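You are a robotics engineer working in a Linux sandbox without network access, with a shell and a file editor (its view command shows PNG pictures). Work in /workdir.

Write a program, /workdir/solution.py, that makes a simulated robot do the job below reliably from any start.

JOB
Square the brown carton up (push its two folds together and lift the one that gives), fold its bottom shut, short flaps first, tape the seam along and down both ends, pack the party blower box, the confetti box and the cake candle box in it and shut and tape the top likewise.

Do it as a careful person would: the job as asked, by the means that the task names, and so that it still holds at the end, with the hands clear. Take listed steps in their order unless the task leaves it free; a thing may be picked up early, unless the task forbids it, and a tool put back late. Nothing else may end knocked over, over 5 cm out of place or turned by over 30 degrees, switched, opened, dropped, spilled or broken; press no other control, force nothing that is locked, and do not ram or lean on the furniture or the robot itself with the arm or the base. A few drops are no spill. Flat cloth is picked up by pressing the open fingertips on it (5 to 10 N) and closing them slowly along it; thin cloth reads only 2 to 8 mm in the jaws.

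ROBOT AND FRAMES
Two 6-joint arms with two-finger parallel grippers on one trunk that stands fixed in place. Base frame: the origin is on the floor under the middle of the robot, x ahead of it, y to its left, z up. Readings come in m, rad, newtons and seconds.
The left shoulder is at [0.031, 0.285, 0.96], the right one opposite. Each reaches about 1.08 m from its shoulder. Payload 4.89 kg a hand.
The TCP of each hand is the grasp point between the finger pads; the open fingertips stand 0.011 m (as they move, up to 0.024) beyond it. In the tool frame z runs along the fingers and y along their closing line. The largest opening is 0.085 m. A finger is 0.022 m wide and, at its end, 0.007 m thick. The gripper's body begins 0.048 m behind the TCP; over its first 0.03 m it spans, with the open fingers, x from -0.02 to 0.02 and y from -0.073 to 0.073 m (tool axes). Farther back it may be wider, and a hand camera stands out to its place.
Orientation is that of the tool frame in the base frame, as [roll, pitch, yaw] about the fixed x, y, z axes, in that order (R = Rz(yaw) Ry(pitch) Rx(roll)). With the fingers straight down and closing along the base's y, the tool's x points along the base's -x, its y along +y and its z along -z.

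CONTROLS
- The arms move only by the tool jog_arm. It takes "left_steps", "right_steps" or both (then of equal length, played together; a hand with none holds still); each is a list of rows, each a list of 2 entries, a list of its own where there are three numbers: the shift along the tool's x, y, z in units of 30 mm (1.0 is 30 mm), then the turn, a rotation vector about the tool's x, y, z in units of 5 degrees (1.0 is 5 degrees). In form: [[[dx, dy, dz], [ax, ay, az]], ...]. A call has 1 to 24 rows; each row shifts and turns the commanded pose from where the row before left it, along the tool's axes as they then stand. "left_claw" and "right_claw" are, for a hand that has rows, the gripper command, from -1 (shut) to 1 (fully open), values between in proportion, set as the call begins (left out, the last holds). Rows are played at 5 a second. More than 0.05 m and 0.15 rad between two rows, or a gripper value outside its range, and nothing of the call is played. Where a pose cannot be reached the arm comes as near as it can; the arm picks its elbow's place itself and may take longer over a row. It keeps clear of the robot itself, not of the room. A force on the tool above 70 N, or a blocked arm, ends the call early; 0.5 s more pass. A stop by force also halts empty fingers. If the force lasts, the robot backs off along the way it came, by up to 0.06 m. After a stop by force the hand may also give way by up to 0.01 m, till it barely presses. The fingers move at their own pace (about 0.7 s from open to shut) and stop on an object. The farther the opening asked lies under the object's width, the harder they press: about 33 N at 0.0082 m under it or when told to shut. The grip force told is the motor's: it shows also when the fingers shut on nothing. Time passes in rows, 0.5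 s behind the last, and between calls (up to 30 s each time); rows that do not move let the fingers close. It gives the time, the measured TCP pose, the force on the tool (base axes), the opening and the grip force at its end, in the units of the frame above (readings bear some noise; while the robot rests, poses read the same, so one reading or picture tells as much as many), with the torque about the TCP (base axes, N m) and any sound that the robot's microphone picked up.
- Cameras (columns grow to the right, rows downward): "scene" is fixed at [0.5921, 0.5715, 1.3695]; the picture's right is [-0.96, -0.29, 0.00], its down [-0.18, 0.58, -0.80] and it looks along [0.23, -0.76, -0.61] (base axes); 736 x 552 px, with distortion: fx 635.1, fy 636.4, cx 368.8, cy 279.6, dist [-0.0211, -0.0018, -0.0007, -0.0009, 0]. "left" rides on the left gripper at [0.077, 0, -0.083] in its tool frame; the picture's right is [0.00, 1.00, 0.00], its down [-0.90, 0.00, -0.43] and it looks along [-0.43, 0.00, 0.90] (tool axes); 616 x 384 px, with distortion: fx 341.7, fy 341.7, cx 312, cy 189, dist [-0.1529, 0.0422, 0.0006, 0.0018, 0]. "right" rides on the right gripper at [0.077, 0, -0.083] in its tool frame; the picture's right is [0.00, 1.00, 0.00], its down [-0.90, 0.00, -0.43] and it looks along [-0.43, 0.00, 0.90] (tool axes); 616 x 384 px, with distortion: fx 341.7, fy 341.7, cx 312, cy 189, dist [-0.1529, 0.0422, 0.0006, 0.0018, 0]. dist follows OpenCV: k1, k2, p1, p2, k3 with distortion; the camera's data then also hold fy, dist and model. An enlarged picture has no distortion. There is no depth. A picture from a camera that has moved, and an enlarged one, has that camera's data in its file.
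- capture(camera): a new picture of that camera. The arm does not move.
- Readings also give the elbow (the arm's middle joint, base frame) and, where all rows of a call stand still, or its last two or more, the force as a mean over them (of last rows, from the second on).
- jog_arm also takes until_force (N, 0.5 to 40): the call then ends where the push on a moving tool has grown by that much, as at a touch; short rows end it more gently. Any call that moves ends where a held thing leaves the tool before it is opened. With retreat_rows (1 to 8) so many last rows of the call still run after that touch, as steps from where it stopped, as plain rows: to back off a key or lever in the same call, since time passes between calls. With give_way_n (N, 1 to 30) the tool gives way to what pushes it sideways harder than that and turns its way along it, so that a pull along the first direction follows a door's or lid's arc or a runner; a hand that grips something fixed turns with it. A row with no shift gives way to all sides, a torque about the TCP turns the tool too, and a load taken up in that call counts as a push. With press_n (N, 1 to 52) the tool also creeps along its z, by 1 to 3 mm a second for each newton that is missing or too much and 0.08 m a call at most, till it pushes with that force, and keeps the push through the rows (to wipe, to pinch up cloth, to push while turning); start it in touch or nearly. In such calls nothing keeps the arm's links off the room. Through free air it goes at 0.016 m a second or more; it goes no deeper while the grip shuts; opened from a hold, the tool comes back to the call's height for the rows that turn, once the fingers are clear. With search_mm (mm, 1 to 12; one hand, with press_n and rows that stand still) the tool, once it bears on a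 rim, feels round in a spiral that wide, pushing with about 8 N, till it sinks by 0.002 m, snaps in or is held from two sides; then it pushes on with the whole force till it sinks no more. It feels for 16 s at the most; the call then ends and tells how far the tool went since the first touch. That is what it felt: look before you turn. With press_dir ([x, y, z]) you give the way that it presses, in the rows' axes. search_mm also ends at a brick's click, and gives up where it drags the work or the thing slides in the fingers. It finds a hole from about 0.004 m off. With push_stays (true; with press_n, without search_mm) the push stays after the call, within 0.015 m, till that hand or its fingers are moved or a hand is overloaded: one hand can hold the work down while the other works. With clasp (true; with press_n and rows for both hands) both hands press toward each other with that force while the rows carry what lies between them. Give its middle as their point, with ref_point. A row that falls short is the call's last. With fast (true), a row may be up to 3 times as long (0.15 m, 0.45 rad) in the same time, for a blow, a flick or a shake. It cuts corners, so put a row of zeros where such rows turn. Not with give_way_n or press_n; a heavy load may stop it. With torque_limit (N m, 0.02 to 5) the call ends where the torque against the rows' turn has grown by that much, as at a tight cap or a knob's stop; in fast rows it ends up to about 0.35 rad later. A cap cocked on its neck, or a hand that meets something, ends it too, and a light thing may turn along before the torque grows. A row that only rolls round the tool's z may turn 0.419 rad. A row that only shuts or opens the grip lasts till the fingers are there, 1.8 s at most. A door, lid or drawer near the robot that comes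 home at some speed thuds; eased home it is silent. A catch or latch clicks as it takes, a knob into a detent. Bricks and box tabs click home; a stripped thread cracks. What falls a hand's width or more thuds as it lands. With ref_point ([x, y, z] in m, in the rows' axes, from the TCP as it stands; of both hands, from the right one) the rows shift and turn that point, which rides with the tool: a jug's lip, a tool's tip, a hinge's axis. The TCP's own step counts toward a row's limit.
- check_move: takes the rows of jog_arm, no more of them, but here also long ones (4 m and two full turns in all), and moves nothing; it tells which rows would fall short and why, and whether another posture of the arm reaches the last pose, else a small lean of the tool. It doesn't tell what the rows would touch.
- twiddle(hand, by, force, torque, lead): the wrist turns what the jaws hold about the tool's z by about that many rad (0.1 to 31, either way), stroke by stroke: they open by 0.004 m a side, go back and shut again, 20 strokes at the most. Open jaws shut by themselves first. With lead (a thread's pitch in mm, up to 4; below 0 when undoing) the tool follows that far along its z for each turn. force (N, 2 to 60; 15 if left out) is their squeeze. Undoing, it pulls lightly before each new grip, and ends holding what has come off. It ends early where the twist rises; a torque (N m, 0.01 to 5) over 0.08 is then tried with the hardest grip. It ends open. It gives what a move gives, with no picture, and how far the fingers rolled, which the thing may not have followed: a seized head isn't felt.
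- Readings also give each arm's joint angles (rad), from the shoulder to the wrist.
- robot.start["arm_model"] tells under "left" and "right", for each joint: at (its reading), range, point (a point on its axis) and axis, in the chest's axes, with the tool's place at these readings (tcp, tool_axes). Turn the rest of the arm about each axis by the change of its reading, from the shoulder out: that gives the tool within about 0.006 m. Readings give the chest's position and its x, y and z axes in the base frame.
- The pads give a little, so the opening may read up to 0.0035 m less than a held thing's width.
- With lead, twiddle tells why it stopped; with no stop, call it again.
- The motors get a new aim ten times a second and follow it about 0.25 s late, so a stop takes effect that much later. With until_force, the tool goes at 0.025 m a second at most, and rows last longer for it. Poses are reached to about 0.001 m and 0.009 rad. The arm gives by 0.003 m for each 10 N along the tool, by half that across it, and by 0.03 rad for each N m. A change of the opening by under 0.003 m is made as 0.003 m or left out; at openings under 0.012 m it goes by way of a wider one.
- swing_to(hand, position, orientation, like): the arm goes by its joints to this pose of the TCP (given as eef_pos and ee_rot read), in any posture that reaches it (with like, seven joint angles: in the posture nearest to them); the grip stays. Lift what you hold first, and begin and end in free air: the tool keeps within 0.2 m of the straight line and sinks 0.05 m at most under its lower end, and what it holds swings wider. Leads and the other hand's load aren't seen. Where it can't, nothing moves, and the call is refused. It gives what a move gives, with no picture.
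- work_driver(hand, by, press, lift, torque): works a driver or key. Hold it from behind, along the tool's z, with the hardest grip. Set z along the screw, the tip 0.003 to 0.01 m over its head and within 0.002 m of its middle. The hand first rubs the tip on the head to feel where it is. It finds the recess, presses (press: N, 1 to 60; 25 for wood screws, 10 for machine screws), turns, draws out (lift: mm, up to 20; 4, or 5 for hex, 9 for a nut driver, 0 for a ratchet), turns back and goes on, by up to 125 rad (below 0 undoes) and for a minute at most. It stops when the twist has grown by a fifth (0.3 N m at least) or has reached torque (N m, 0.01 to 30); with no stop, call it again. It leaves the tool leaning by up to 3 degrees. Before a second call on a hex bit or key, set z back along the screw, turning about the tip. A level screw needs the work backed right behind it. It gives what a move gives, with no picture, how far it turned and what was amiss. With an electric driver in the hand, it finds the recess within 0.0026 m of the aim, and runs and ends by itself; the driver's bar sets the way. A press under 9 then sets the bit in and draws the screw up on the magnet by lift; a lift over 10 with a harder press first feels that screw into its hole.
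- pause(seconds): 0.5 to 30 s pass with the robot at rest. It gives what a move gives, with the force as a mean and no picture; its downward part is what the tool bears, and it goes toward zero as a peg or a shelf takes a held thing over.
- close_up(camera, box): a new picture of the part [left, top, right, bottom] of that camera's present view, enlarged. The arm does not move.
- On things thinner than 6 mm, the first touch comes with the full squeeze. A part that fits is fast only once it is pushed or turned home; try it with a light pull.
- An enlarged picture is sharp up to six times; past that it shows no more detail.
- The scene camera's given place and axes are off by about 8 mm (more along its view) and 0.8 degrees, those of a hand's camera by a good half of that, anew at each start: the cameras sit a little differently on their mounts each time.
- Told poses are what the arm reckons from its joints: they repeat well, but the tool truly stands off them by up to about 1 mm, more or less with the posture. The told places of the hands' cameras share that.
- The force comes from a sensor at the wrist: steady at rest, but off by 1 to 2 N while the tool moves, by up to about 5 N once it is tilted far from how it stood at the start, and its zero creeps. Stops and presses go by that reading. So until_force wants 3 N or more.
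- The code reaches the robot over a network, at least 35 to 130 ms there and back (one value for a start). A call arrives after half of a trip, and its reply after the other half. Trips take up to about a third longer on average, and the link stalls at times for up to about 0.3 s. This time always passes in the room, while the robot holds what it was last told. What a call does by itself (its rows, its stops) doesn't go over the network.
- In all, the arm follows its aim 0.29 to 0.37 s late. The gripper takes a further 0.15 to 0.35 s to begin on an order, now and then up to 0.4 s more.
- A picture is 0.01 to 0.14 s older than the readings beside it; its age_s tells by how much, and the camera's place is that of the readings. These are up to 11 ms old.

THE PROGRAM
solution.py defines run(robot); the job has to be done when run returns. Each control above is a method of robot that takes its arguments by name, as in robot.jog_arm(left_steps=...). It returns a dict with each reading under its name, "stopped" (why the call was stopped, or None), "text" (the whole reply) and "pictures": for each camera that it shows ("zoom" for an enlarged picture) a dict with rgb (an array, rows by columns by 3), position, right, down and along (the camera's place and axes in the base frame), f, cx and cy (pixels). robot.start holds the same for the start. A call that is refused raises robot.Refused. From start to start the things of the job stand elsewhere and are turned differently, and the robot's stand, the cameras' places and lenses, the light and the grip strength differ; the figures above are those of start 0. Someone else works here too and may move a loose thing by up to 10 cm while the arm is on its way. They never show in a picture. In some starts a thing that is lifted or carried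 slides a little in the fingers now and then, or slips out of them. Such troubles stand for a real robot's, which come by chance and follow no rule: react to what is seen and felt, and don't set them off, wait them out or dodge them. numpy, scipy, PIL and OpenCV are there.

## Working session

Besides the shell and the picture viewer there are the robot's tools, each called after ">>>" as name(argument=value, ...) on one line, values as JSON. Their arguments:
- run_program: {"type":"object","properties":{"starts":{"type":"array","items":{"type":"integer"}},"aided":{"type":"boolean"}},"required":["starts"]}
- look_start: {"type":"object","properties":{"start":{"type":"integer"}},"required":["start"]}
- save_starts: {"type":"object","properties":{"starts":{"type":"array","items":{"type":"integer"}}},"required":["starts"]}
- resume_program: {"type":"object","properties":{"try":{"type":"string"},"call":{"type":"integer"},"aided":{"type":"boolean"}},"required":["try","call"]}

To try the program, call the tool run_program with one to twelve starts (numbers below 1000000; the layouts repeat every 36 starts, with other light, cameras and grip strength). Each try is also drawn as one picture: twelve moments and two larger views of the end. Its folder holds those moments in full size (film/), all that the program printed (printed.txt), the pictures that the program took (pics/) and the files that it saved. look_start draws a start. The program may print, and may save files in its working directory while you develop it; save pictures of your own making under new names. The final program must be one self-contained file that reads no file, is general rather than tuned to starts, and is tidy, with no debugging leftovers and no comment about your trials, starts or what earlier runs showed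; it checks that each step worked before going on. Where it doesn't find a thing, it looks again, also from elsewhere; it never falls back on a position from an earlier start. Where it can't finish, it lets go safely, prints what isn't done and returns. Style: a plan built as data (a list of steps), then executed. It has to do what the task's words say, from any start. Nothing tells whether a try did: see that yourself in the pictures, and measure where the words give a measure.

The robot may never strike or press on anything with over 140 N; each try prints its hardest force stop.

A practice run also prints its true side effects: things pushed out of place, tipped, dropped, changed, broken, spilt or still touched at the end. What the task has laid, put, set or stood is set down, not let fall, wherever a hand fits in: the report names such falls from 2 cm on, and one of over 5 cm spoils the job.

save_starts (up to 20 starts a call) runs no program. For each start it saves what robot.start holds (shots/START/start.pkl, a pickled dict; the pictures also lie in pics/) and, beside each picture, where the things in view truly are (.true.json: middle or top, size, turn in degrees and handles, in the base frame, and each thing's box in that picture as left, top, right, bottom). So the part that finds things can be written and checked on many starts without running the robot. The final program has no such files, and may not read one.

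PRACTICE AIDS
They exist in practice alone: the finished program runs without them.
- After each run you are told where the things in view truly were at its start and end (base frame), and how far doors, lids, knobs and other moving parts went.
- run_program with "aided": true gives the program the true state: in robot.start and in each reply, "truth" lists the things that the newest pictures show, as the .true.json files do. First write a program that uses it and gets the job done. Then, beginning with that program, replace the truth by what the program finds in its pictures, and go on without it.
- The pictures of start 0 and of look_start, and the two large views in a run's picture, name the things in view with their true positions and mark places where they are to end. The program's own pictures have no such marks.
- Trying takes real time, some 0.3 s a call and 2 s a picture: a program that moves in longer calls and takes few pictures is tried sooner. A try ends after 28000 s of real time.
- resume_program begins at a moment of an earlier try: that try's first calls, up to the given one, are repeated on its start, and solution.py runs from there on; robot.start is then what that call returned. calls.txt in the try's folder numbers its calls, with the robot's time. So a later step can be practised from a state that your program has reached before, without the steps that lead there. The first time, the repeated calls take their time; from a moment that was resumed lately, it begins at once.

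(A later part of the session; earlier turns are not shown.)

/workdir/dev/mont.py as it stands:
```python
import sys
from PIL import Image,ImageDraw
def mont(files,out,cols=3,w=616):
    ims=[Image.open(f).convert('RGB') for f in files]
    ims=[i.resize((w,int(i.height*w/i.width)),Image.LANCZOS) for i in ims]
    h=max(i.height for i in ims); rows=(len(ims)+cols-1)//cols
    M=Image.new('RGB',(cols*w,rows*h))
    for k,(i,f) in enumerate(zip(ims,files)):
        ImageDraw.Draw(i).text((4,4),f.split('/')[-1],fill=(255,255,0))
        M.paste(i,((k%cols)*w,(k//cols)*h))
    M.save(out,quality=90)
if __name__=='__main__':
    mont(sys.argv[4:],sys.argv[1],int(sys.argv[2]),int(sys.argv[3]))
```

>>> run_program(starts=[65,95,132,71,151,106,184,229], aided=true)

```text
start 65: the program ran to its end; ended at 297 s after 137 calls; force stops 0; side effects: party carton back bottom is still touched; party carton front bottom is still touched; picture: runs/050_start65/film.png
truly, at the start (base frame, m): party blower box middle [0.877, 0.044, 0.768], turned -110.0 degrees; brown carton inside top [0.835, -0.235, 0.818], turned -90.0 degrees; confetti box middle [0.967, 0.015, 0.767], turned -106.0 degrees; cake candle box middle [0.787, 0.073, 0.763], turned -110.0 degrees; brown carton back bottom flap middle [0.791, -0.385, 0.751], turned to 0.0 degrees (shut 90.0, open 0.0); brown carton right bottom flap middle [0.795, -0.42, 0.744], turned to -0.0 degrees (shut 90.0, open 0.0); brown carton back wall middle [0.88, -0.385, 0.751], turned to 178.0 degrees (shut 90.0, open 0.0); brown carton right wall middle [0.88, -0.42, 0.744], turned to 2.0 degrees (shut 90.0, open 0.0); brown carton front bottom flap middle [0.791, -0.235, 0.742], turned to 0.0 degrees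 (shut 90.0, open 0.0); brown carton left bottom flap middle [0.795, -0.2, 0.748], turned to 0.0 degrees (shut 90.0, open 0.0); red tape gun middle [0.891, -0.63, 0.769], turned 0.0 degrees; brown carton left wall middle [0.88, -0.2, 0.748], turned to 2.0 degrees (shut 90.0, open 0.0); brown carton right top flap middle [0.965, -0.42, 0.744], turned to -0.0 degrees (shut 90.0, open 0.0); brown carton back top flap middle [0.969, -0.385, 0.751], turned to 0.0 degrees (shut 90.0, open 0.0)
truly, at the end (base frame, m): brown carton middle [0.718, -0.276, 0.866], turned -42.0 degrees; party blower box middle [0.877, 0.044, 0.768], turned -110.0 degrees; brown carton inside top [0.769, -0.219, 0.911], turned -42.0 degrees; confetti box middle [0.967, 0.015, 0.767], turned -106.0 degrees; cake candle box middle [0.787, 0.073, 0.763], turned -110.0 degrees; brown carton left bottom flap middle [0.715, -0.172, 0.913], turned to 89.6 degrees (shut 90.0, open 0.0); brown carton left wall middle [0.687, -0.146, 0.866], turned to 88.2 degrees (shut 90.0, open 0.0); brown carton front bottom flap middle [0.743, -0.248, 0.919], turned to 87.4 degrees (shut 90.0, open 0.0); brown carton back bottom flap middle [0.798, -0.193, 0.919], turned to 87.4 degrees (shut 90.0, open 0.0); brown carton back wall middle [0.823, -0.165, 0.866], turned to 91.8 degrees (shut 90.0, open 0.0); brown carton right bottom flap middle [0.826, -0.269, 0.912], turned to 92.4 degrees (shut 90.0, open 0.0); brown carton left top flap middle [0.686, -0.146, 0.782], turned to -0.9 degrees (shut 90.0, open 0.0); brown carton front top flap middle [0.718, -0.276, 0.778], turned to 1.2 degrees (shut 90.0, open 0.0); brown carton back top flap middle [0.823, -0.165, 0.778], turned to 0.5 degrees (shut 90.0, open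 0.0); brown carton right wall middle [0.854, -0.295, 0.866], turned to 88.2 degrees (shut 90.0, open 0.0); brown carton right top flap middle [0.855, -0.295, 0.782], turned to -0.9 degrees (shut 90.0, open 0.0)
truly, parts that move: brown carton back bottom flap turns from 90 (shut) to 0 (open) degrees: 0 at the start, -9.7 to 90.4 on the way, 87.4 at the end; brown carton right bottom flap turns from 90 (shut) to 0 (open) degrees: -0 at the start, -0 to 172 on the way, 92.4 at the end; brown carton back wall turns from 90 (shut) to 0 (open) degrees: 178 at the start, 45 to 178 on the way, 91.8 at the end; brown carton right wall turns from 90 (shut) to 0 (open) degrees: 2 at the start, 2 to 135 on the way, 88.2 at the end; brown carton front bottom flap turns from 90 (shut) to 0 (open) degrees: 0 at the start, -1.2 to 90.4 on the way, 87.4 at the end; brown carton left bottom flap turns from 90 (shut) to 0 (open) degrees: 0 at the start, 0 to 159.7 on the way, 89.6 at the end; brown carton left wall turns from 90 (shut) to 0 (open) degrees: 2 at the start, 2 to 135 on the way, 88.2 at the end; brown carton right top flap turns from 90 (shut) to 0 (open) degrees: -0 at the start, -0.9 to 0.8 on the way, -0.9 at the end

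start 95: the program ran to its end; ended at 529 s after 241 calls; force stops 0; side effects: parcel blowers was dropped, not set down; party blower box was let fall 7 cm into its place; picture: runs/050_start95/film.png
truly, at the start (base frame, m): brown carton middle [0.84, -0.215, 0.742], turned -98.0 degrees; party blower box middle [0.847, 0.101, 0.768], turned 126.0 degrees; brown carton inside top [0.796, -0.208, 0.818], turned -98.0 degrees; confetti box middle [0.771, 0.043, 0.767], turned 130.0 degrees; cake candle box middle [0.922, 0.159, 0.763], turned 126.0 degrees; brown carton back bottom flap middle [0.731, -0.351, 0.751], turned to 0.0 degrees (shut 90.0, open 0.0); brown carton right bottom flap middle [0.73, -0.386, 0.744], turned to -0.0 degrees (shut 90.0, open 0.0); brown carton front bottom flap middle [0.752, -0.202, 0.742], turned to 0.0 degrees (shut 90.0, open 0.0); brown carton back wall middle [0.819, -0.363, 0.751], turned to 178.0 degrees (shut 90.0, open 0.0); brown carton left bottom flap middle [0.761, -0.168, 0.748], turned to 0.0 degrees (shut 90.0, open 0.0); brown carton right wall middle [0.814, -0.398, 0.744], turned to 2.0 degrees (shut 90.0, open 0.0); brown carton left wall middle [0.845, -0.18, 0.748], turned to 2.0 degrees (shut 90.0, open 0.0); order board middle [0.847, 0.101, 0.745], turned 127.0 degrees; brown carton back top flap middle [0.907, -0.376, 0.751], turned to 0.0 degrees (shut 90.0, open 0.0); brown carton right top flap middle [0.898, -0.41, 0.744], turned to -0.0 degrees (shut 90.0, open 0.0); brown carton front top flap middle [0.928, -0.227, 0.742], turned to 0.0 degrees (shut 90.0, open 0.0)
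truly, at the end (base frame, m): brown carton middle [0.779, -0.14, 0.792], turned -41.0 degrees; party blower box middle [0.718, 0.186, 0.757], turned -112.0 degrees; brown carton inside top [0.729, -0.198, 0.748], turned -41.0 degrees; confetti box middle [0.771, 0.043, 0.767], turned 130.0 degrees; cake candle box middle [0.922, 0.159, 0.763], turned 126.0 degrees; order board middle [0.847, 0.101, 0.745], turned 127.0 degrees; brown carton left top flap middle [0.645, -0.125, 0.877], turned to -0.9 degrees (shut 90.0, open 0.0); brown carton front top flap middle [0.791, -0.126, 0.877], turned to -27.8 degrees (shut 90.0, open 0.0); brown carton left wall middle [0.645, -0.125, 0.792], turned to 89.4 degrees (shut 90.0, open 0.0); brown carton left bottom flap middle [0.674, -0.15, 0.746], turned to 90.3 degrees (shut 90.0, open 0.0); brown carton front bottom flap middle [0.754, -0.169, 0.742], turned to 90.3 degrees (shut 90.0, open 0.0); brown carton back bottom flap middle [0.705, -0.228, 0.742], turned to 90.3 degrees (shut 90.0, open 0.0); blue party t-shirt middle [1.133, 0.119, 0.772], its own corners (two of the hem, then the upper outer ends) [[1.054, 0.114, 0.741], [1.126, 0.123, 0.741], [1.182, 0.02, 0.741], [1.078, 0.196, 0.741]], the middle of its top edge [1.217, 0.096, 0.745], 20% lying open
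truly, parts that move: brown carton back bottom flap turns from 90 (shut) to 0 (open) degrees: 0 at the start, -9.7 to 90.5 on the way, 90.3 at the end; brown carton right bottom flap turns from 90 (shut) to 0 (open) degrees: -0 at the start, -0 to 172 on the way, 90.6 at the end; brown carton front bottom flap turns from 90 (shut) to 0 (open) degrees: 0 at the start, -1.5 to 90.5 on the way, 90.3 at the end; brown carton back wall turns from 90 (shut) to 0 (open) degrees: 178 at the start, 45 to 178 on the way, 90.6 at the end; brown carton left bottom flap turns from 90 (shut) to 0 (open) degrees: 0 at the start, 0 to 158.7 on the way, 90.3 at the end; brown carton right wall turns from 90 (shut) to 0 (open) degrees: 2 at the start, 2 to 135 on the way, 89.4 at the end; brown carton left wall turns from 90 (shut) to 0 (open) degrees: 2 at the start, 2 to 135 on the way, 89.4 at the end; brown carton back top flap turns from 90 (shut) to 0 (open) degrees: 0 at the start, -63.5 to 4.1 on the way, -30.6 at the end

start 132: the program ran to its end; ended at 597 s after 260 calls; force stops 0; side effects: none; picture: runs/050_start132/film.png
truly, at the start (base frame, m): brown carton middle [0.823, -0.202, 0.742], turned -115.0 degrees; party blower box middle [0.806, 0.138, 0.768], turned -56.0 degrees; brown carton inside top [0.783, -0.183, 0.818], turned -115.0 degrees; confetti box middle [0.884, 0.193, 0.767], turned -52.0 degrees; cake candle box middle [0.729, 0.083, 0.763], turned -56.0 degrees; brown carton back bottom flap middle [0.679, -0.301, 0.751], turned to 0.0 degrees (shut 90.0, open 0.0); brown carton right bottom flap middle [0.668, -0.334, 0.744], turned to -0.0 degrees (shut 90.0, open 0.0); order board middle [0.806, 0.138, 0.745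], turned -55.0 degrees; brown carton back wall middle [0.76, -0.338, 0.751], turned to 178.0 degrees (shut 90.0, open 0.0); brown carton right wall middle [0.745, -0.37, 0.744], turned to 2.0 degrees (shut 90.0, open 0.0); brown carton front bottom flap middle [0.742, -0.165, 0.742], turned to 0.0 degrees (shut 90.0, open 0.0); brown carton right top flap middle [0.822, -0.406, 0.744], turned to -0.0 degrees (shut 90.0, open 0.0); brown carton back top flap middle [0.841, -0.375, 0.751], turned to 0.0 degrees (shut 90.0, open 0.0); brown carton left bottom flap middle [0.761, -0.134, 0.748], turned to 0.0 degrees (shut 90.0, open 0.0); red tape gun middle [0.805, -0.551, 0.769], turned 2.0 degrees; brown carton left wall middle [0.838, -0.17, 0.748], turned to 2.0 degrees (shut 90.0, open 0.0)
truly, at the end (base frame, m): brown carton middle [0.752, -0.144, 0.792], turned -41.0 degrees; party blower box middle [0.706, -0.202, 0.761], turned -130.0 degrees; brown carton inside top [0.702, -0.202, 0.748], turned -41.0 degrees; confetti box middle [0.83, 0.132, 0.767], turned -52.0 degrees; cake candle box middle [0.729, 0.083, 0.763], turned -56.0 degrees; order board middle [0.806, 0.138, 0.745], turned -55.0 degrees; blue party t-shirt middle [1.083, 0.119, 0.772], its own corners (two of the hem, then the upper outer ends) [[1.004, 0.114, 0.741], [1.076, 0.123, 0.741], [1.132, 0.02, 0.741], [1.028, 0.196, 0.741]], the middle of its top edge [1.167, 0.096, 0.745], 20% lying open; brown carton front top flap middle [0.765, -0.13, 0.876], turned to -29.5 degrees (shut 90.0, open 0.0); brown carton back top flap middle [0.642, -0.278, 0.876], turned to -30.4 degrees (shut 90.0, open 0.0); brown carton front bottom flap middle [0.728, -0.173, 0.742], turned to 90.3 degrees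 (shut 90.0, open 0.0); brown carton left wall middle [0.619, -0.131, 0.792], turned to 88.7 degrees (shut 90.0, open 0.0); brown carton left bottom flap middle [0.648, -0.155, 0.746], turned to 90.0 degrees (shut 90.0, open 0.0); brown carton left top flap middle [0.618, -0.131, 0.877], turned to -0.9 degrees (shut 90.0, open 0.0); brown carton back wall middle [0.655, -0.263, 0.792], turned to 91.3 degrees (shut 90.0, open 0.0)
truly, parts that move: brown carton back bottom flap turns from 90 (shut) to 0 (open) degrees: 0 at the start, -9.5 to 90.5 on the way, 90.3 at the end; brown carton right bottom flap turns from 90 (shut) to 0 (open) degrees: -0 at the start, -0 to 172 on the way, 90 at the end; brown carton back wall turns from 90 (shut) to 0 (open) degrees: 178 at the start, 45 to 178 on the way, 91.3 at the end; brown carton right wall turns from 90 (shut) to 0 (open) degrees: 2 at the start, 2 to 135 on the way, 88.7 at the end; brown carton front bottom flap turns from 90 (shut) to 0 (open) degrees: 0 at the start, -1.5 to 90.4 on the way, 90.3 at the end; brown carton right top flap turns from 90 (shut) to 0 (open) degrees: -0 at the start, -0 to 0.8 on the way, 0.7 at the end; brown carton back top flap turns from 90 (shut) to 0 (open) degrees: 0 at the start, -62.8 to 2.9 on the way, -30.4 at the end; brown carton left bottom flap turns from 90 (shut) to 0 (open) degrees: 0 at the start, 0 to 159.4 on the way, 90 at the end

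start 71: the program ran to its end; ended at 808 s after 362 calls; force stops 0; side effects: none; picture: runs/050_start71/film.png
truly, at the start (base frame, m): brown carton middle [0.756, -0.235, 0.742], turned -86.0 degrees; party blower box middle [0.757, 0.056, 0.768], turned 17.0 degrees; brown carton inside top [0.712, -0.238, 0.818], turned -86.0 degrees; confetti box middle [0.727, 0.146, 0.767], turned 21.0 degrees; cake candle box middle [0.787, -0.034, 0.763], turned 17.0 degrees; order board middle [0.757, 0.056, 0.745], turned 19.0 degrees; brown carton back bottom flap middle [0.677, -0.391, 0.751], turned to 0.0 degrees (shut 90.0, open 0.0); brown carton front bottom flap middle [0.668, -0.241, 0.742], turned to 0.0 degrees (shut 90.0, open 0.0); brown carton left bottom flap middle [0.669, -0.206, 0.748], turned to 0.0 degrees (shut 90.0, open 0.0); brown carton right bottom flap middle [0.684, -0.425, 0.744], turned to -0.0 degrees (shut 90.0, open 0.0); brown carton back wall middle [0.766, -0.385, 0.751], turned to 178.0 degrees (shut 90.0, open 0.0); brown carton left wall middle [0.754, -0.2, 0.748], turned to 2.0 degrees (shut 90.0, open 0.0); brown carton right wall middle [0.768, -0.42, 0.744], turned to 2.0 degrees (shut 90.0, open 0.0)
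truly, at the end (base frame, m): brown carton middle [0.755, -0.176, 0.792], turned -38.0 degrees; brown carton back top flap middle [0.685, -0.268, 0.843], turned to 90.3 degrees (shut 90.0, open 0.0); brown carton back wall middle [0.661, -0.298, 0.792], turned to 90.8 degrees (shut 90.0, open 0.0)
truly, parts that move: brown carton back bottom flap turns from 90 (shut) to 0 (open) degrees: 0 at the start, -9.5 to 90.5 on the way, 90 at the end; brown carton front bottom flap turns from 90 (shut) to 0 (open) degrees: 0 at the start, 0 to 90.5 on the way, 90 at the end; brown carton left bottom flap turns from 90 (shut) to 0 (open) degrees: 0 at the start, 0 to 159.6 on the way, 89.7 at the end; brown carton right bottom flap turns from 90 (shut) to 0 (open) degrees: -0 at the start, -0 to 172 on the way, 89.7 at the end; brown carton back wall turns from 90 (shut) to 0 (open) degrees: 178 at the start, 45 to 178 on the way, 90.8 at the end; brown carton left wall turns from 90 (shut) to 0 (open) degrees: 2 at the start, 2 to 135 on the way, 89.2 at the end; brown carton right wall turns from 90 (shut) to 0 (open) degrees: 2 at the start, 2 to 135 on the way, 89.2 at the end; brown carton left top flap turns from 90 (shut) to 0 (open) degrees: 0 at the start, -1 to 162.9 on the way, 90.3 at the end

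start 151: the program ran to its end; ended at 792 s after 361 calls; force stops 0; side effects: none; picture: runs/050_start151/film.png
truly, at the start (base frame, m): brown carton middle [0.78, -0.235, 0.742], turned -90.0 degrees; party blower box middle [0.721, 0.067, 0.768], turned -157.0 degrees; brown carton inside top [0.735, -0.235, 0.818], turned -90.0 degrees; confetti box middle [0.76, -0.02, 0.767], turned -154.0 degrees; cake candle box middle [0.682, 0.154, 0.763], turned -157.0 degrees; brown carton back bottom flap middle [0.691, -0.385, 0.751], turned to 0.0 degrees (shut 90.0, open 0.0); brown carton right bottom flap middle [0.695, -0.42, 0.744], turned to -0.0 degrees (shut 90.0, open 0.0); brown carton back wall middle [0.78, -0.385, 0.751], turned to 178.0 degrees (shut 90.0, open 0.0); brown carton right wall middle [0.78, -0.42, 0.744], turned to 2.0 degrees (shut 90.0, open 0.0); order board middle [0.721, 0.067, 0.745], turned -156.0 degrees; brown carton front bottom flap middle [0.691, -0.235, 0.742], turned to 0.0 degrees (shut 90.0, open 0.0); brown carton left bottom flap middle [0.695, -0.2, 0.748], turned to 0.0 degrees (shut 90.0, open 0.0); brown carton right top flap middle [0.865, -0.42, 0.744], turned to -0.0 degrees (shut 90.0, open 0.0); red tape gun middle [0.791, -0.63, 0.769], turned 0.0 degrees; brown carton back top flap middle [0.869, -0.385, 0.751], turned to 0.0 degrees (shut 90.0, open 0.0); brown carton left wall middle [0.78, -0.2, 0.748], turned to 2.0 degrees (shut 90.0, open 0.0)
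truly, at the end (base frame, m): brown carton middle [0.757, -0.185, 0.792], turned -38.0 degrees; brown carton back top flap middle [0.688, -0.277, 0.843], turned to 90.3 degrees (shut 90.0, open 0.0); brown carton back wall middle [0.664, -0.307, 0.792], turned to 91.1 degrees (shut 90.0, open 0.0); brown carton left top flap middle [0.653, -0.2, 0.839], turned to 90.0 degrees (shut 90.0, open 0.0)
truly, parts that move: brown carton back bottom flap turns from 90 (shut) to 0 (open) degrees: 0 at the start, -9.5 to 90.5 on the way, 90 at the end; brown carton right bottom flap turns from 90 (shut) to 0 (open) degrees: -0 at the start, -0 to 172 on the way, 89.7 at the end; brown carton back wall turns from 90 (shut) to 0 (open) degrees: 178 at the start, 45 to 178 on the way, 91.1 at the end; brown carton right wall turns from 90 (shut) to 0 (open) degrees: 2 at the start, 2 to 135 on the way, 88.9 at the end; brown carton front bottom flap turns from 90 (shut) to 0 (open) degrees: 0 at the start, -1.5 to 90.4 on the way, 90.2 at the end; brown carton left bottom flap turns from 90 (shut) to 0 (open) degrees: 0 at the start, 0 to 160.4 on the way, 89.7 at the end; brown carton right top flap turns from 90 (shut) to 0 (open) degrees: -0 at the start, -0 to 166.8 on the way, 90 at the end; brown carton back top flap turns from 90 (shut) to 0 (open) degrees: 0 at the start, -64.8 to 90.3 on the way, 90.3 at the end

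start 106: the program ran to its end; ended at 871 s after 388 calls; force stops 0; side effects: none; picture: runs/050_start106/film.png
truly, at the start (base frame, m): brown carton middle [0.797, -0.113, 0.742], turned -97.0 degrees; party blower box middle [0.784, 0.196, 0.768], turned -25.0 degrees; brown carton inside top [0.753, -0.107, 0.818], turned -97.0 degrees; confetti box middle [0.821, 0.283, 0.767], turned -21.0 degrees; cake candle box middle [0.746, 0.109, 0.763], turned -25.0 degrees; brown carton back bottom flap middle [0.69, -0.25, 0.751], turned to 0.0 degrees (shut 90.0, open 0.0); brown carton back wall middle [0.778, -0.261, 0.751], turned to 178.0 degrees (shut 90.0, open 0.0); order board middle [0.784, 0.196, 0.745], turned -23.0 degrees; brown carton front bottom flap middle [0.709, -0.101, 0.742], turned to 0.0 degrees (shut 90.0, open 0.0); brown carton left bottom flap middle [0.718, -0.067, 0.748], turned to 0.0 degrees (shut 90.0, open 0.0); brown carton back top flap middle [0.866, -0.273, 0.751], turned to 0.0 degrees (shut 90.0, open 0.0); brown carton left wall middle [0.802, -0.078, 0.748], turned to 2.0 degrees (shut 90.0, open 0.0); red tape gun middle [0.82, -0.462, 0.769], turned -18.0 degrees
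truly, at the end (base frame, m): brown carton middle [0.78, -0.136, 0.792], turned -39.0 degrees
truly, parts that move: brown carton back bottom flap turns from 90 (shut) to 0 (open) degrees: 0 at the start, -9.4 to 90.4 on the way, 90 at the end; brown carton back wall turns from 90 (shut) to 0 (open) degrees: 178 at the start, 45 to 178 on the way, 91.5 at the end; brown carton front bottom flap turns from 90 (shut) to 0 (open) degrees: 0 at the start, -1 to 90.4 on the way, 90 at the end; brown carton left bottom flap turns from 90 (shut) to 0 (open) degrees: 0 at the start, 0 to 159.3 on the way, 89.7 at the end; brown carton back top flap turns from 90 (shut) to 0 (open) degrees: 0 at the start, -62.9 to 90.4 on the way, 90.3 at the end; brown carton left wall turns from 90 (shut) to 0 (open) degrees: 2 at the start, 2 to 135 on the way, 88.5 at the end; brown carton left top flap turns from 90 (shut) to 0 (open) degrees: 0 at the start, -1 to 161 on the way, 90 at the end; brown carton front top flap turns from 90 (shut) to 0 (open) degrees: 0 at the start, -56.1 to 90.4 on the way, 90.3 at the end

start 184: the program ran to its end; ended at 906 s after 389 calls; force stops 0; side effects: none; picture: runs/050_start184/film.png
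truly, at the start (base frame, m): brown carton middle [0.72, -0.092, 0.742], turned -95.0 degrees; party blower box middle [0.798, 0.199, 0.768], turned -10.0 degrees; brown carton inside top [0.675, -0.088, 0.818], turned -95.0 degrees; confetti box middle [0.811, 0.293, 0.767], turned -6.0 degrees; cake candle box middle [0.784, 0.104, 0.763], turned -10.0 degrees; brown carton back bottom flap middle [0.619, -0.234, 0.751], turned to 0.0 degrees (shut 90.0, open 0.0); order board middle [0.798, 0.199, 0.745], turned -8.0 degrees; brown carton back wall middle [0.708, -0.241, 0.751], turned to 178.0 degrees (shut 90.0, open 0.0); brown carton front bottom flap middle [0.631, -0.084, 0.742], turned to 0.0 degrees (shut 90.0, open 0.0); brown carton left bottom flap middle [0.638, -0.05, 0.748], turned to 0.0 degrees (shut 90.0, open 0.0); brown carton back top flap middle [0.796, -0.248, 0.751], turned to 0.0 degrees (shut 90.0, open 0.0); brown carton left wall middle [0.723, -0.057, 0.748], turned to 2.0 degrees (shut 90.0, open 0.0)
truly, at the end (base frame, m): brown carton middle [0.753, -0.141, 0.792], turned -39.0 degrees; brown carton back top flap middle [0.682, -0.232, 0.843], turned to 90.3 degrees (shut 90.0, open 0.0); brown carton back wall middle [0.658, -0.261, 0.792], turned to 91.0 degrees (shut 90.0, open 0.0)
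truly, parts that move: brown carton back bottom flap turns from 90 (shut) to 0 (open) degrees: 0 at the start, -9.6 to 90.5 on the way, 90 at the end; brown carton back wall turns from 90 (shut) to 0 (open) degrees: 178 at the start, 45 to 178 on the way, 91 at the end; brown carton front bottom flap turns from 90 (shut) to 0 (open) degrees: 0 at the start, -0.1 to 90.5 on the way, 90 at the end; brown carton left bottom flap turns from 90 (shut) to 0 (open) degrees: 0 at the start, 0 to 159.4 on the way, 89.7 at the end; brown carton back top flap turns from 90 (shut) to 0 (open) degrees: 0 at the start, -63.2 to 90.4 on the way, 90.3 at the end; brown carton left wall turns from 90 (shut) to 0 (open) degrees: 2 at the start, 2 to 135 on the way, 89 at the end; brown carton left top flap turns from 90 (shut) to 0 (open) degrees: 0 at the start, -1 to 163 on the way, 90 at the end; brown carton front top flap turns from 90 (shut) to 0 (open) degrees: 0 at the start, -58.7 to 90.3 on the way, 90.3 at the end

start 229: the program ran to its end; ended at 282 s after 130 calls; force stops 0; side effects: party carton back bottom is still touched; party carton front bottom is still touched; picture: runs/050_start229/film.png
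truly, at the start (base frame, m): brown carton middle [0.825, -0.058, 0.742], turned -93.0 degrees; party blower box middle [0.752, 0.279, 0.768], turned 153.0 degrees; brown carton inside top [0.78, -0.056, 0.818], turned -93.0 degrees; confetti box middle [0.712, 0.193, 0.767], turned 157.0 degrees; cake candle box middle [0.793, 0.365, 0.763], turned 153.0 degrees; brown carton back bottom flap middle [0.728, -0.203, 0.751], turned to 0.0 degrees (shut 90.0, open 0.0); brown carton right bottom flap middle [0.73, -0.238, 0.744], turned to -0.0 degrees (shut 90.0, open 0.0); brown carton back wall middle [0.817, -0.208, 0.751], turned to 178.0 degrees (shut 90.0, open 0.0); brown carton front bottom flap middle [0.736, -0.053, 0.742], turned to 0.0 degrees (shut 90.0, open 0.0); red tape gun middle [0.791, -0.43, 0.769], turned 0.0 degrees; brown carton left bottom flap middle [0.742, -0.019, 0.748], turned to 0.0 degrees (shut 90.0, open 0.0); brown carton back top flap middle [0.905, -0.213, 0.751], turned to 0.0 degrees (shut 90.0, open 0.0); brown carton left wall middle [0.826, -0.023, 0.748], turned to 2.0 degrees (shut 90.0, open 0.0); order board middle [0.752, 0.279, 0.745], turned 155.0 degrees; brown carton front top flap middle [0.913, -0.063, 0.742], turned to 0.0 degrees (shut 90.0, open 0.0); brown carton left top flap middle [0.911, -0.028, 0.748], turned to 0.0 degrees (shut 90.0, open 0.0)
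truly, at the end (base frame, m): brown carton middle [0.642, -0.285, 0.866], turned -39.0 degrees; party blower box middle [0.752, 0.279, 0.768], turned 153.0 degrees; brown carton inside top [0.691, -0.225, 0.911], turned -39.0 degrees; confetti box middle [0.712, 0.193, 0.767], turned 157.0 degrees; cake candle box middle [0.793, 0.365, 0.763], turned 153.0 degrees; brown carton left bottom flap middle [0.634, -0.181, 0.913], turned to 89.6 degrees (shut 90.0, open 0.0); brown carton left wall middle [0.606, -0.156, 0.866], turned to 88.3 degrees (shut 90.0, open 0.0); brown carton front bottom flap middle [0.666, -0.255, 0.919], turned to 87.8 degrees (shut 90.0, open 0.0); brown carton back bottom flap middle [0.718, -0.198, 0.919], turned to 87.6 degrees (shut 90.0, open 0.0); brown carton back wall middle [0.742, -0.168, 0.866], turned to 91.7 degrees (shut 90.0, open 0.0); brown carton right bottom flap middle [0.75, -0.272, 0.911], turned to 93.1 degrees (shut 90.0, open 0.0); brown carton left top flap middle [0.605, -0.156, 0.782], turned to -1.0 degrees (shut 90.0, open 0.0); brown carton right wall middle [0.779, -0.297, 0.866], turned to 88.3 degrees (shut 90.0, open 0.0); red tape gun middle [0.796, -0.465, 0.769], turned 8.0 degrees; brown carton front top flap middle [0.643, -0.284, 0.778], turned to 1.5 degrees (shut 90.0, open 0.0); brown carton back top flap middle [0.742, -0.168, 0.778], turned to 0.5 degrees (shut 90.0, open 0.0)
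truly, parts that move: brown carton back bottom flap turns from 90 (shut) to 0 (open) degrees: 0 at the start, -9.5 to 90.4 on the way, 87.6 at the end; brown carton right bottom flap turns from 90 (shut) to 0 (open) degrees: -0 at the start, -0 to 172 on the way, 93.1 at the end; brown carton back wall turns from 90 (shut) to 0 (open) degrees: 178 at the start, 45 to 178 on the way, 91.7 at the end; brown carton front bottom flap turns from 90 (shut) to 0 (open) degrees: 0 at the start, -1.3 to 90.4 on the way, 87.8 at the end; brown carton left bottom flap turns from 90 (shut) to 0 (open) degrees: 0 at the start, 0 to 160.4 on the way, 89.6 at the end; brown carton back top flap turns from 90 (shut) to 0 (open) degrees: 0 at the start, -0.1 to 1.7 on the way, 0.5 at the end; brown carton left wall turns from 90 (shut) to 0 (open) degrees: 2 at the start, 2 to 135 on the way, 88.3 at the end; brown carton front top flap turns from 90 (shut) to 0 (open) degrees: 0 at the start, 0 to 2.3 on the way, 1.5 at the end
```

```bash
cd /workdir; for s in 65 95 132 229; do echo "== $s"; tail -9 runs/050_start$s/log.txt | cut -c1-260; done; for s in 71 151 106 184; do echo "== $s"; grep -E 'load|!!|gun|box (l|r)' runs/050_start$s/log.txt | cut -c1-130; done
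```

```text
== 65
# fold the bottom's long flaps t=220 call 104
  carton (0.7698 -0.2209) h48.1 c89 f46 88 40 92  off guess -9.4 -0.6 mm -0.2 deg
# tape the bottom t=249 call 115
  carton (0.7703 -0.2208) h48.3 c88 f90 91 90 92  off guess 0.5 -0.3 mm 0.3 deg
  gun False off [0. 0.]
   take the tape gun's handle 0.0228 39.9 [-0.1 -0.4  2.8]
   load gun 0.0228 (array([ 37., -16.,  37.]), 0)
   !! call 137 stopped in row 5 (right hand): the held thing left the tool; the commanded pose is now the measured one |
Could not tape the bottom: a move ended early: stopped in row 5 (right hand): the held thing left the tool; the commanded pose is now the measured one. Not done: tape the bottom; tip the carton on its side; stand it on its bottom; spread the long flaps; pack t
== 95
  carton (0.7295 -0.1983) h49.1 c91 f-31 -1 -28 1  off guess 3.6 -3.2 mm -0.7 deg
# pack the party blower box t=484 call 220
  box left party blower box [0.847, 0.101, 0.768] 126.0 0 off [0. 0.]
   take the party blower box 0.0493 10.0 [ 0.2 -0.1  0.7]
   load party blower box 0.0493 (array([20., -0., 21.]), 0)
  box right party blower box [0.7, 0.175, 0.757] -120.0 0 off [0.0005 0.    ]
   take the party blower box 0.0493 9.8 [-0.6  0.1  0.9]
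   !! call 241 stopped in row 5 (right hand): the held thing left the tool; the commanded pose is now the measured one |
Could not pack the party blower box: a move ended early: stopped in row 5 (right hand): the held thing left the tool; the commanded pose is now the measured one. Not done: pack the party blower box; pack the confetti box; pack the cake candle box; fold the top
== 132
  box right party blower box [0.829, -0.051, 0.757] 0.0 0 off [0.0015 0.    ]
   take the party blower box 0.0496 9.1 [-0.2  0.2  1.1]
   load party blower box 0.0496 (array([19.,  0., 22.]), 0)
  carton (0.7037 -0.2035) h49.5 c91 f-30 -1 -30 1  off guess 0.0 0.0 mm 0.0 deg
   packed [(array([ 3., -1., 21.]), 0, 0)]
# pack the confetti box t=582 call 254
  box left confetti box [0.884, 0.193, 0.767] -52.0 0 off [0. 0.]
   take the confetti box 0.0479 0.1 [-1.1  0.1  0.3]
Could not pack the confetti box: the confetti box is not in the fingers, which read 0.048 m. Not done: pack the confetti box; pack the cake candle box; fold the top's short flaps; fold the top's long flaps; tape the top; look at ends; take the hands away
== 229
  carton (0.6983 -0.2150) h51.3 c88 f-1 85 -0 93  off guess -2.2 4.3 mm 0.1 deg
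# fold the bottom's long flaps t=214 call 100
  carton (0.6923 -0.2243) h50.6 c89 f46 88 40 93  off guess -11.0 -1.1 mm -0.6 deg
# tape the bottom t=243 call 111
  carton (0.6920 -0.2265) h51.0 c88 f90 91 90 93  off guess -1.9 -1.2 mm 0.4 deg
  gun False off [0. 0.]
   take the tape gun's handle 0.0225 37.6 [ 0.4 -0.1 -1.8]
   !! call 130 stopped in row 8 (right hand): the held thing left the tool; the commanded pose is now the measured one |
Could not tape the bottom: a move ended early: stopped in row 8 (right hand): the held thing left the tool; the commanded pose is now the measured one. Not done: tape the bottom; tip the carton on its side; stand it on its bottom; spread the long flaps; pack t
== 71
   load carton 0.0036 (array([-91., 122., 122.]), 88)
  gun False off [0. 0.]
   take the tape gun's handle 0.022 38.2 [ 2.5 -0.2 -2.8]
   load gun 0.022 (array([ 38., -17.,  38.]), 0)
   load gun 0.022 (array([ 37., -17.,  38.]), 90)
   load gun 0.022 (array([ 39., -17.,  37.]), 2)
   load carton 0.0036 (array([ -1.,  -2., 116.]), 92)
  box right party blower box [0.757, 0.056, 0.768] 17.000000000000004 0 off [0. 0.]
   load party blower box 0.0492 (array([19., -0., 21.]), 0)
  box right confetti box [0.727, 0.146, 0.767] 21.0 0 off [0. 0.]
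   load confetti box 0.0512 (array([20.,  0., 22.]), 1)
  box right cake candle box [0.787, -0.034, 0.763] 17.000000000000004 0 off [0. 0.]
   load cake candle box 0.0436 (array([19., -0., 18.]), 0)
  gun False off [0. 0.]
   take the tape gun's handle 0.022 38.6 [ 2.4 -1.2 -2.9]
   load gun 0.022 (array([ 40., -17.,  40.]), 0)
   load gun 0.022 (array([ 39., -17.,  40.]), 90)
   load gun 0.022 (array([ 40., -17.,  39.]), 1)
== 151
   load carton 0.0035 (array([-91., 122., 121.]), 88)
  gun True off [0. 0.]
   take the tape gun's handle 0.0221 40.8 [-1.4  1.4  0.7]
   load gun 0.0221 (array([ 37., -17.,  39.]), 0)
   load gun 0.0221 (array([ 37., -17.,  39.]), 90)
   load gun 0.0221 (array([ 37., -17.,  38.]), 2)
   load carton 0.0035 (array([  0.,  -2., 114.]), 92)
  box right party blower box [0.721, 0.067, 0.768] -157.0 0 off [0. 0.]
   load party blower box 0.0493 (array([21., -1., 20.]), 0)
  box right confetti box [0.76, -0.02, 0.767] -154.0 0 off [0. 0.]
   load confetti box 0.0512 (array([20., -1., 20.]), 0)
  box right cake candle box [0.682, 0.154, 0.763] -157.0 0 off [0. 0.]
   load cake candle box 0.044 (array([20., -0., 17.]), 0)
  gun True off [0.0022 0.    ]
   take the tape gun's handle 0.0221 40.9 [-2.5  2.1  1.1]
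   load gun 0.0221 (array([ 38., -17.,  38.]), 0)
   load gun 0.0221 (array([ 37., -17.,  37.]), 90)
   load gun 0.0221 (array([ 38., -17.,  38.]), 1)
== 106
   load carton 0.0036 (array([-91., 121., 122.]), 88)
  gun False off [0. 0.]
   take the tape gun's handle 0.0221 22.7 [-1.8  1.9  3.2]
   load gun 0.0221 (array([ 36., -18.,  39.]), 0)
   load gun 0.0221 (array([ 35., -17.,  40.]), 92)
   load gun 0.0221 (array([ 35., -18.,  39.]), 1)
   load carton 0.0036 (array([  1.,  -2., 117.]), 92)
  box left party blower box [0.784, 0.196, 0.768] -25.000000000000004 0 off [0. 0.]
   load party blower box 0.0496 (array([21.,  0., 21.]), 0)
  box right party blower box [0.851, -0.025, 0.757] -180.0 0 off [0.0011 0.    ]
   load party blower box 0.0496 (array([21.,  0., 20.]), 0)
  box left confetti box [0.821, 0.283, 0.767] -21.0 0 off [0. 0.]
   load confetti box 0.0517 (array([20., -0., 20.]), 0)
  box right confetti box [0.85, -0.026, 0.756] -59.99999999999999 0 off [0.001 0.   ]
   load confetti box 0.0517 (array([20., -0., 22.]), 4)
  box right cake candle box [0.746, 0.109, 0.763] -25.000000000000004 0 off [0. 0.]
   load cake candle box 0.0441 (array([20.,  0., 18.]), 1)
  gun True off [0.0129 4.    ]
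   take the tape gun's handle 0.0221 23.3 [-3.4  1.9  4.8]
   load gun 0.0221 (array([ 38., -17.,  38.]), 0)
   load gun 0.0221 (array([ 38., -17.,  38.]), 90)
   load gun 0.0221 (array([ 38., -18.,  38.]), 1)
== 184
   load carton 0.0035 (array([-91., 121., 121.]), 88)
  gun False off [0. 0.]
   take the tape gun's handle 0.0221 38.7 [-0.1 -0.8  3.8]
   load gun 0.0221 (array([ 37., -17.,  38.]), 0)
   load gun 0.0221 (array([ 39., -18.,  38.]), 90)
   load gun 0.0221 (array([ 38., -17.,  37.]), 2)
   load carton 0.0035 (array([ -0.,  -2., 116.]), 92)
  box left party blower box [0.798, 0.199, 0.768] -10.0 0 off [0. 0.]
   load party blower box 0.0493 (array([21., -1., 21.]), 0)
  box right party blower box [0.63, 0.026, 0.757] -90.0 0 off [0.0011 0.    ]
   load party blower box 0.0493 (array([20.,  0., 20.]), 0)
  box left confetti box [0.811, 0.293, 0.767] -6.000000000000001 0 off [0. 0.]
   load confetti box 0.0512 (array([20.,  0., 20.]), 0)
  box right confetti box [0.63, 0.025, 0.756] -90.0 0 off [0. 0.]
   load confetti box 0.0512 (array([21., -0., 20.]), 0)
  box right cake candle box [0.784, 0.104, 0.763] -10.0 0 off [0. 0.]
   load cake candle box 0.0435 (array([19., -1., 18.]), 0)
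  gun True off [0.0014 0.    ]
   take the tape gun's handle 0.0221 39.1 [-2.  -0.2  4.4]
   load gun 0.0221 (array([ 36., -17.,  39.]), 0)
   load gun 0.0221 (array([ 37., -17.,  39.]), 90)
   load gun 0.0221 (array([ 37., -17.,  38.]), 2)
```

```bash
cd /workdir; ls runs/050_start65/film; python3 - <<'E'
from PIL import Image
a=[Image.open('/workdir/runs/050_start%d/film.png'%s).crop((0,600,1280,1000)) for s in (65,229,95)]
o=Image.new('RGB',(1280,1200))
for i,x in enumerate(a): o.paste(x,(0,400*i))
o.save('/workdir/v/a.png')
E
python3 dev/mont.py v/b.png 3 500 $(ls runs/050_start65/pics/*.png | tail -2) $(ls runs/050_start229/pics/*.png | tail -1) $(ls runs/050_start71/pics/*.png | sed -n '26,28p')
```

```text
00_0s.png
01_20s.png
02_39s.png
03_58s.png
04_77s.png
05_97s.png
06_128s.png
07_153s.png
08_181s.png
09_215s.png
10_256s.png
11_297s.png
```

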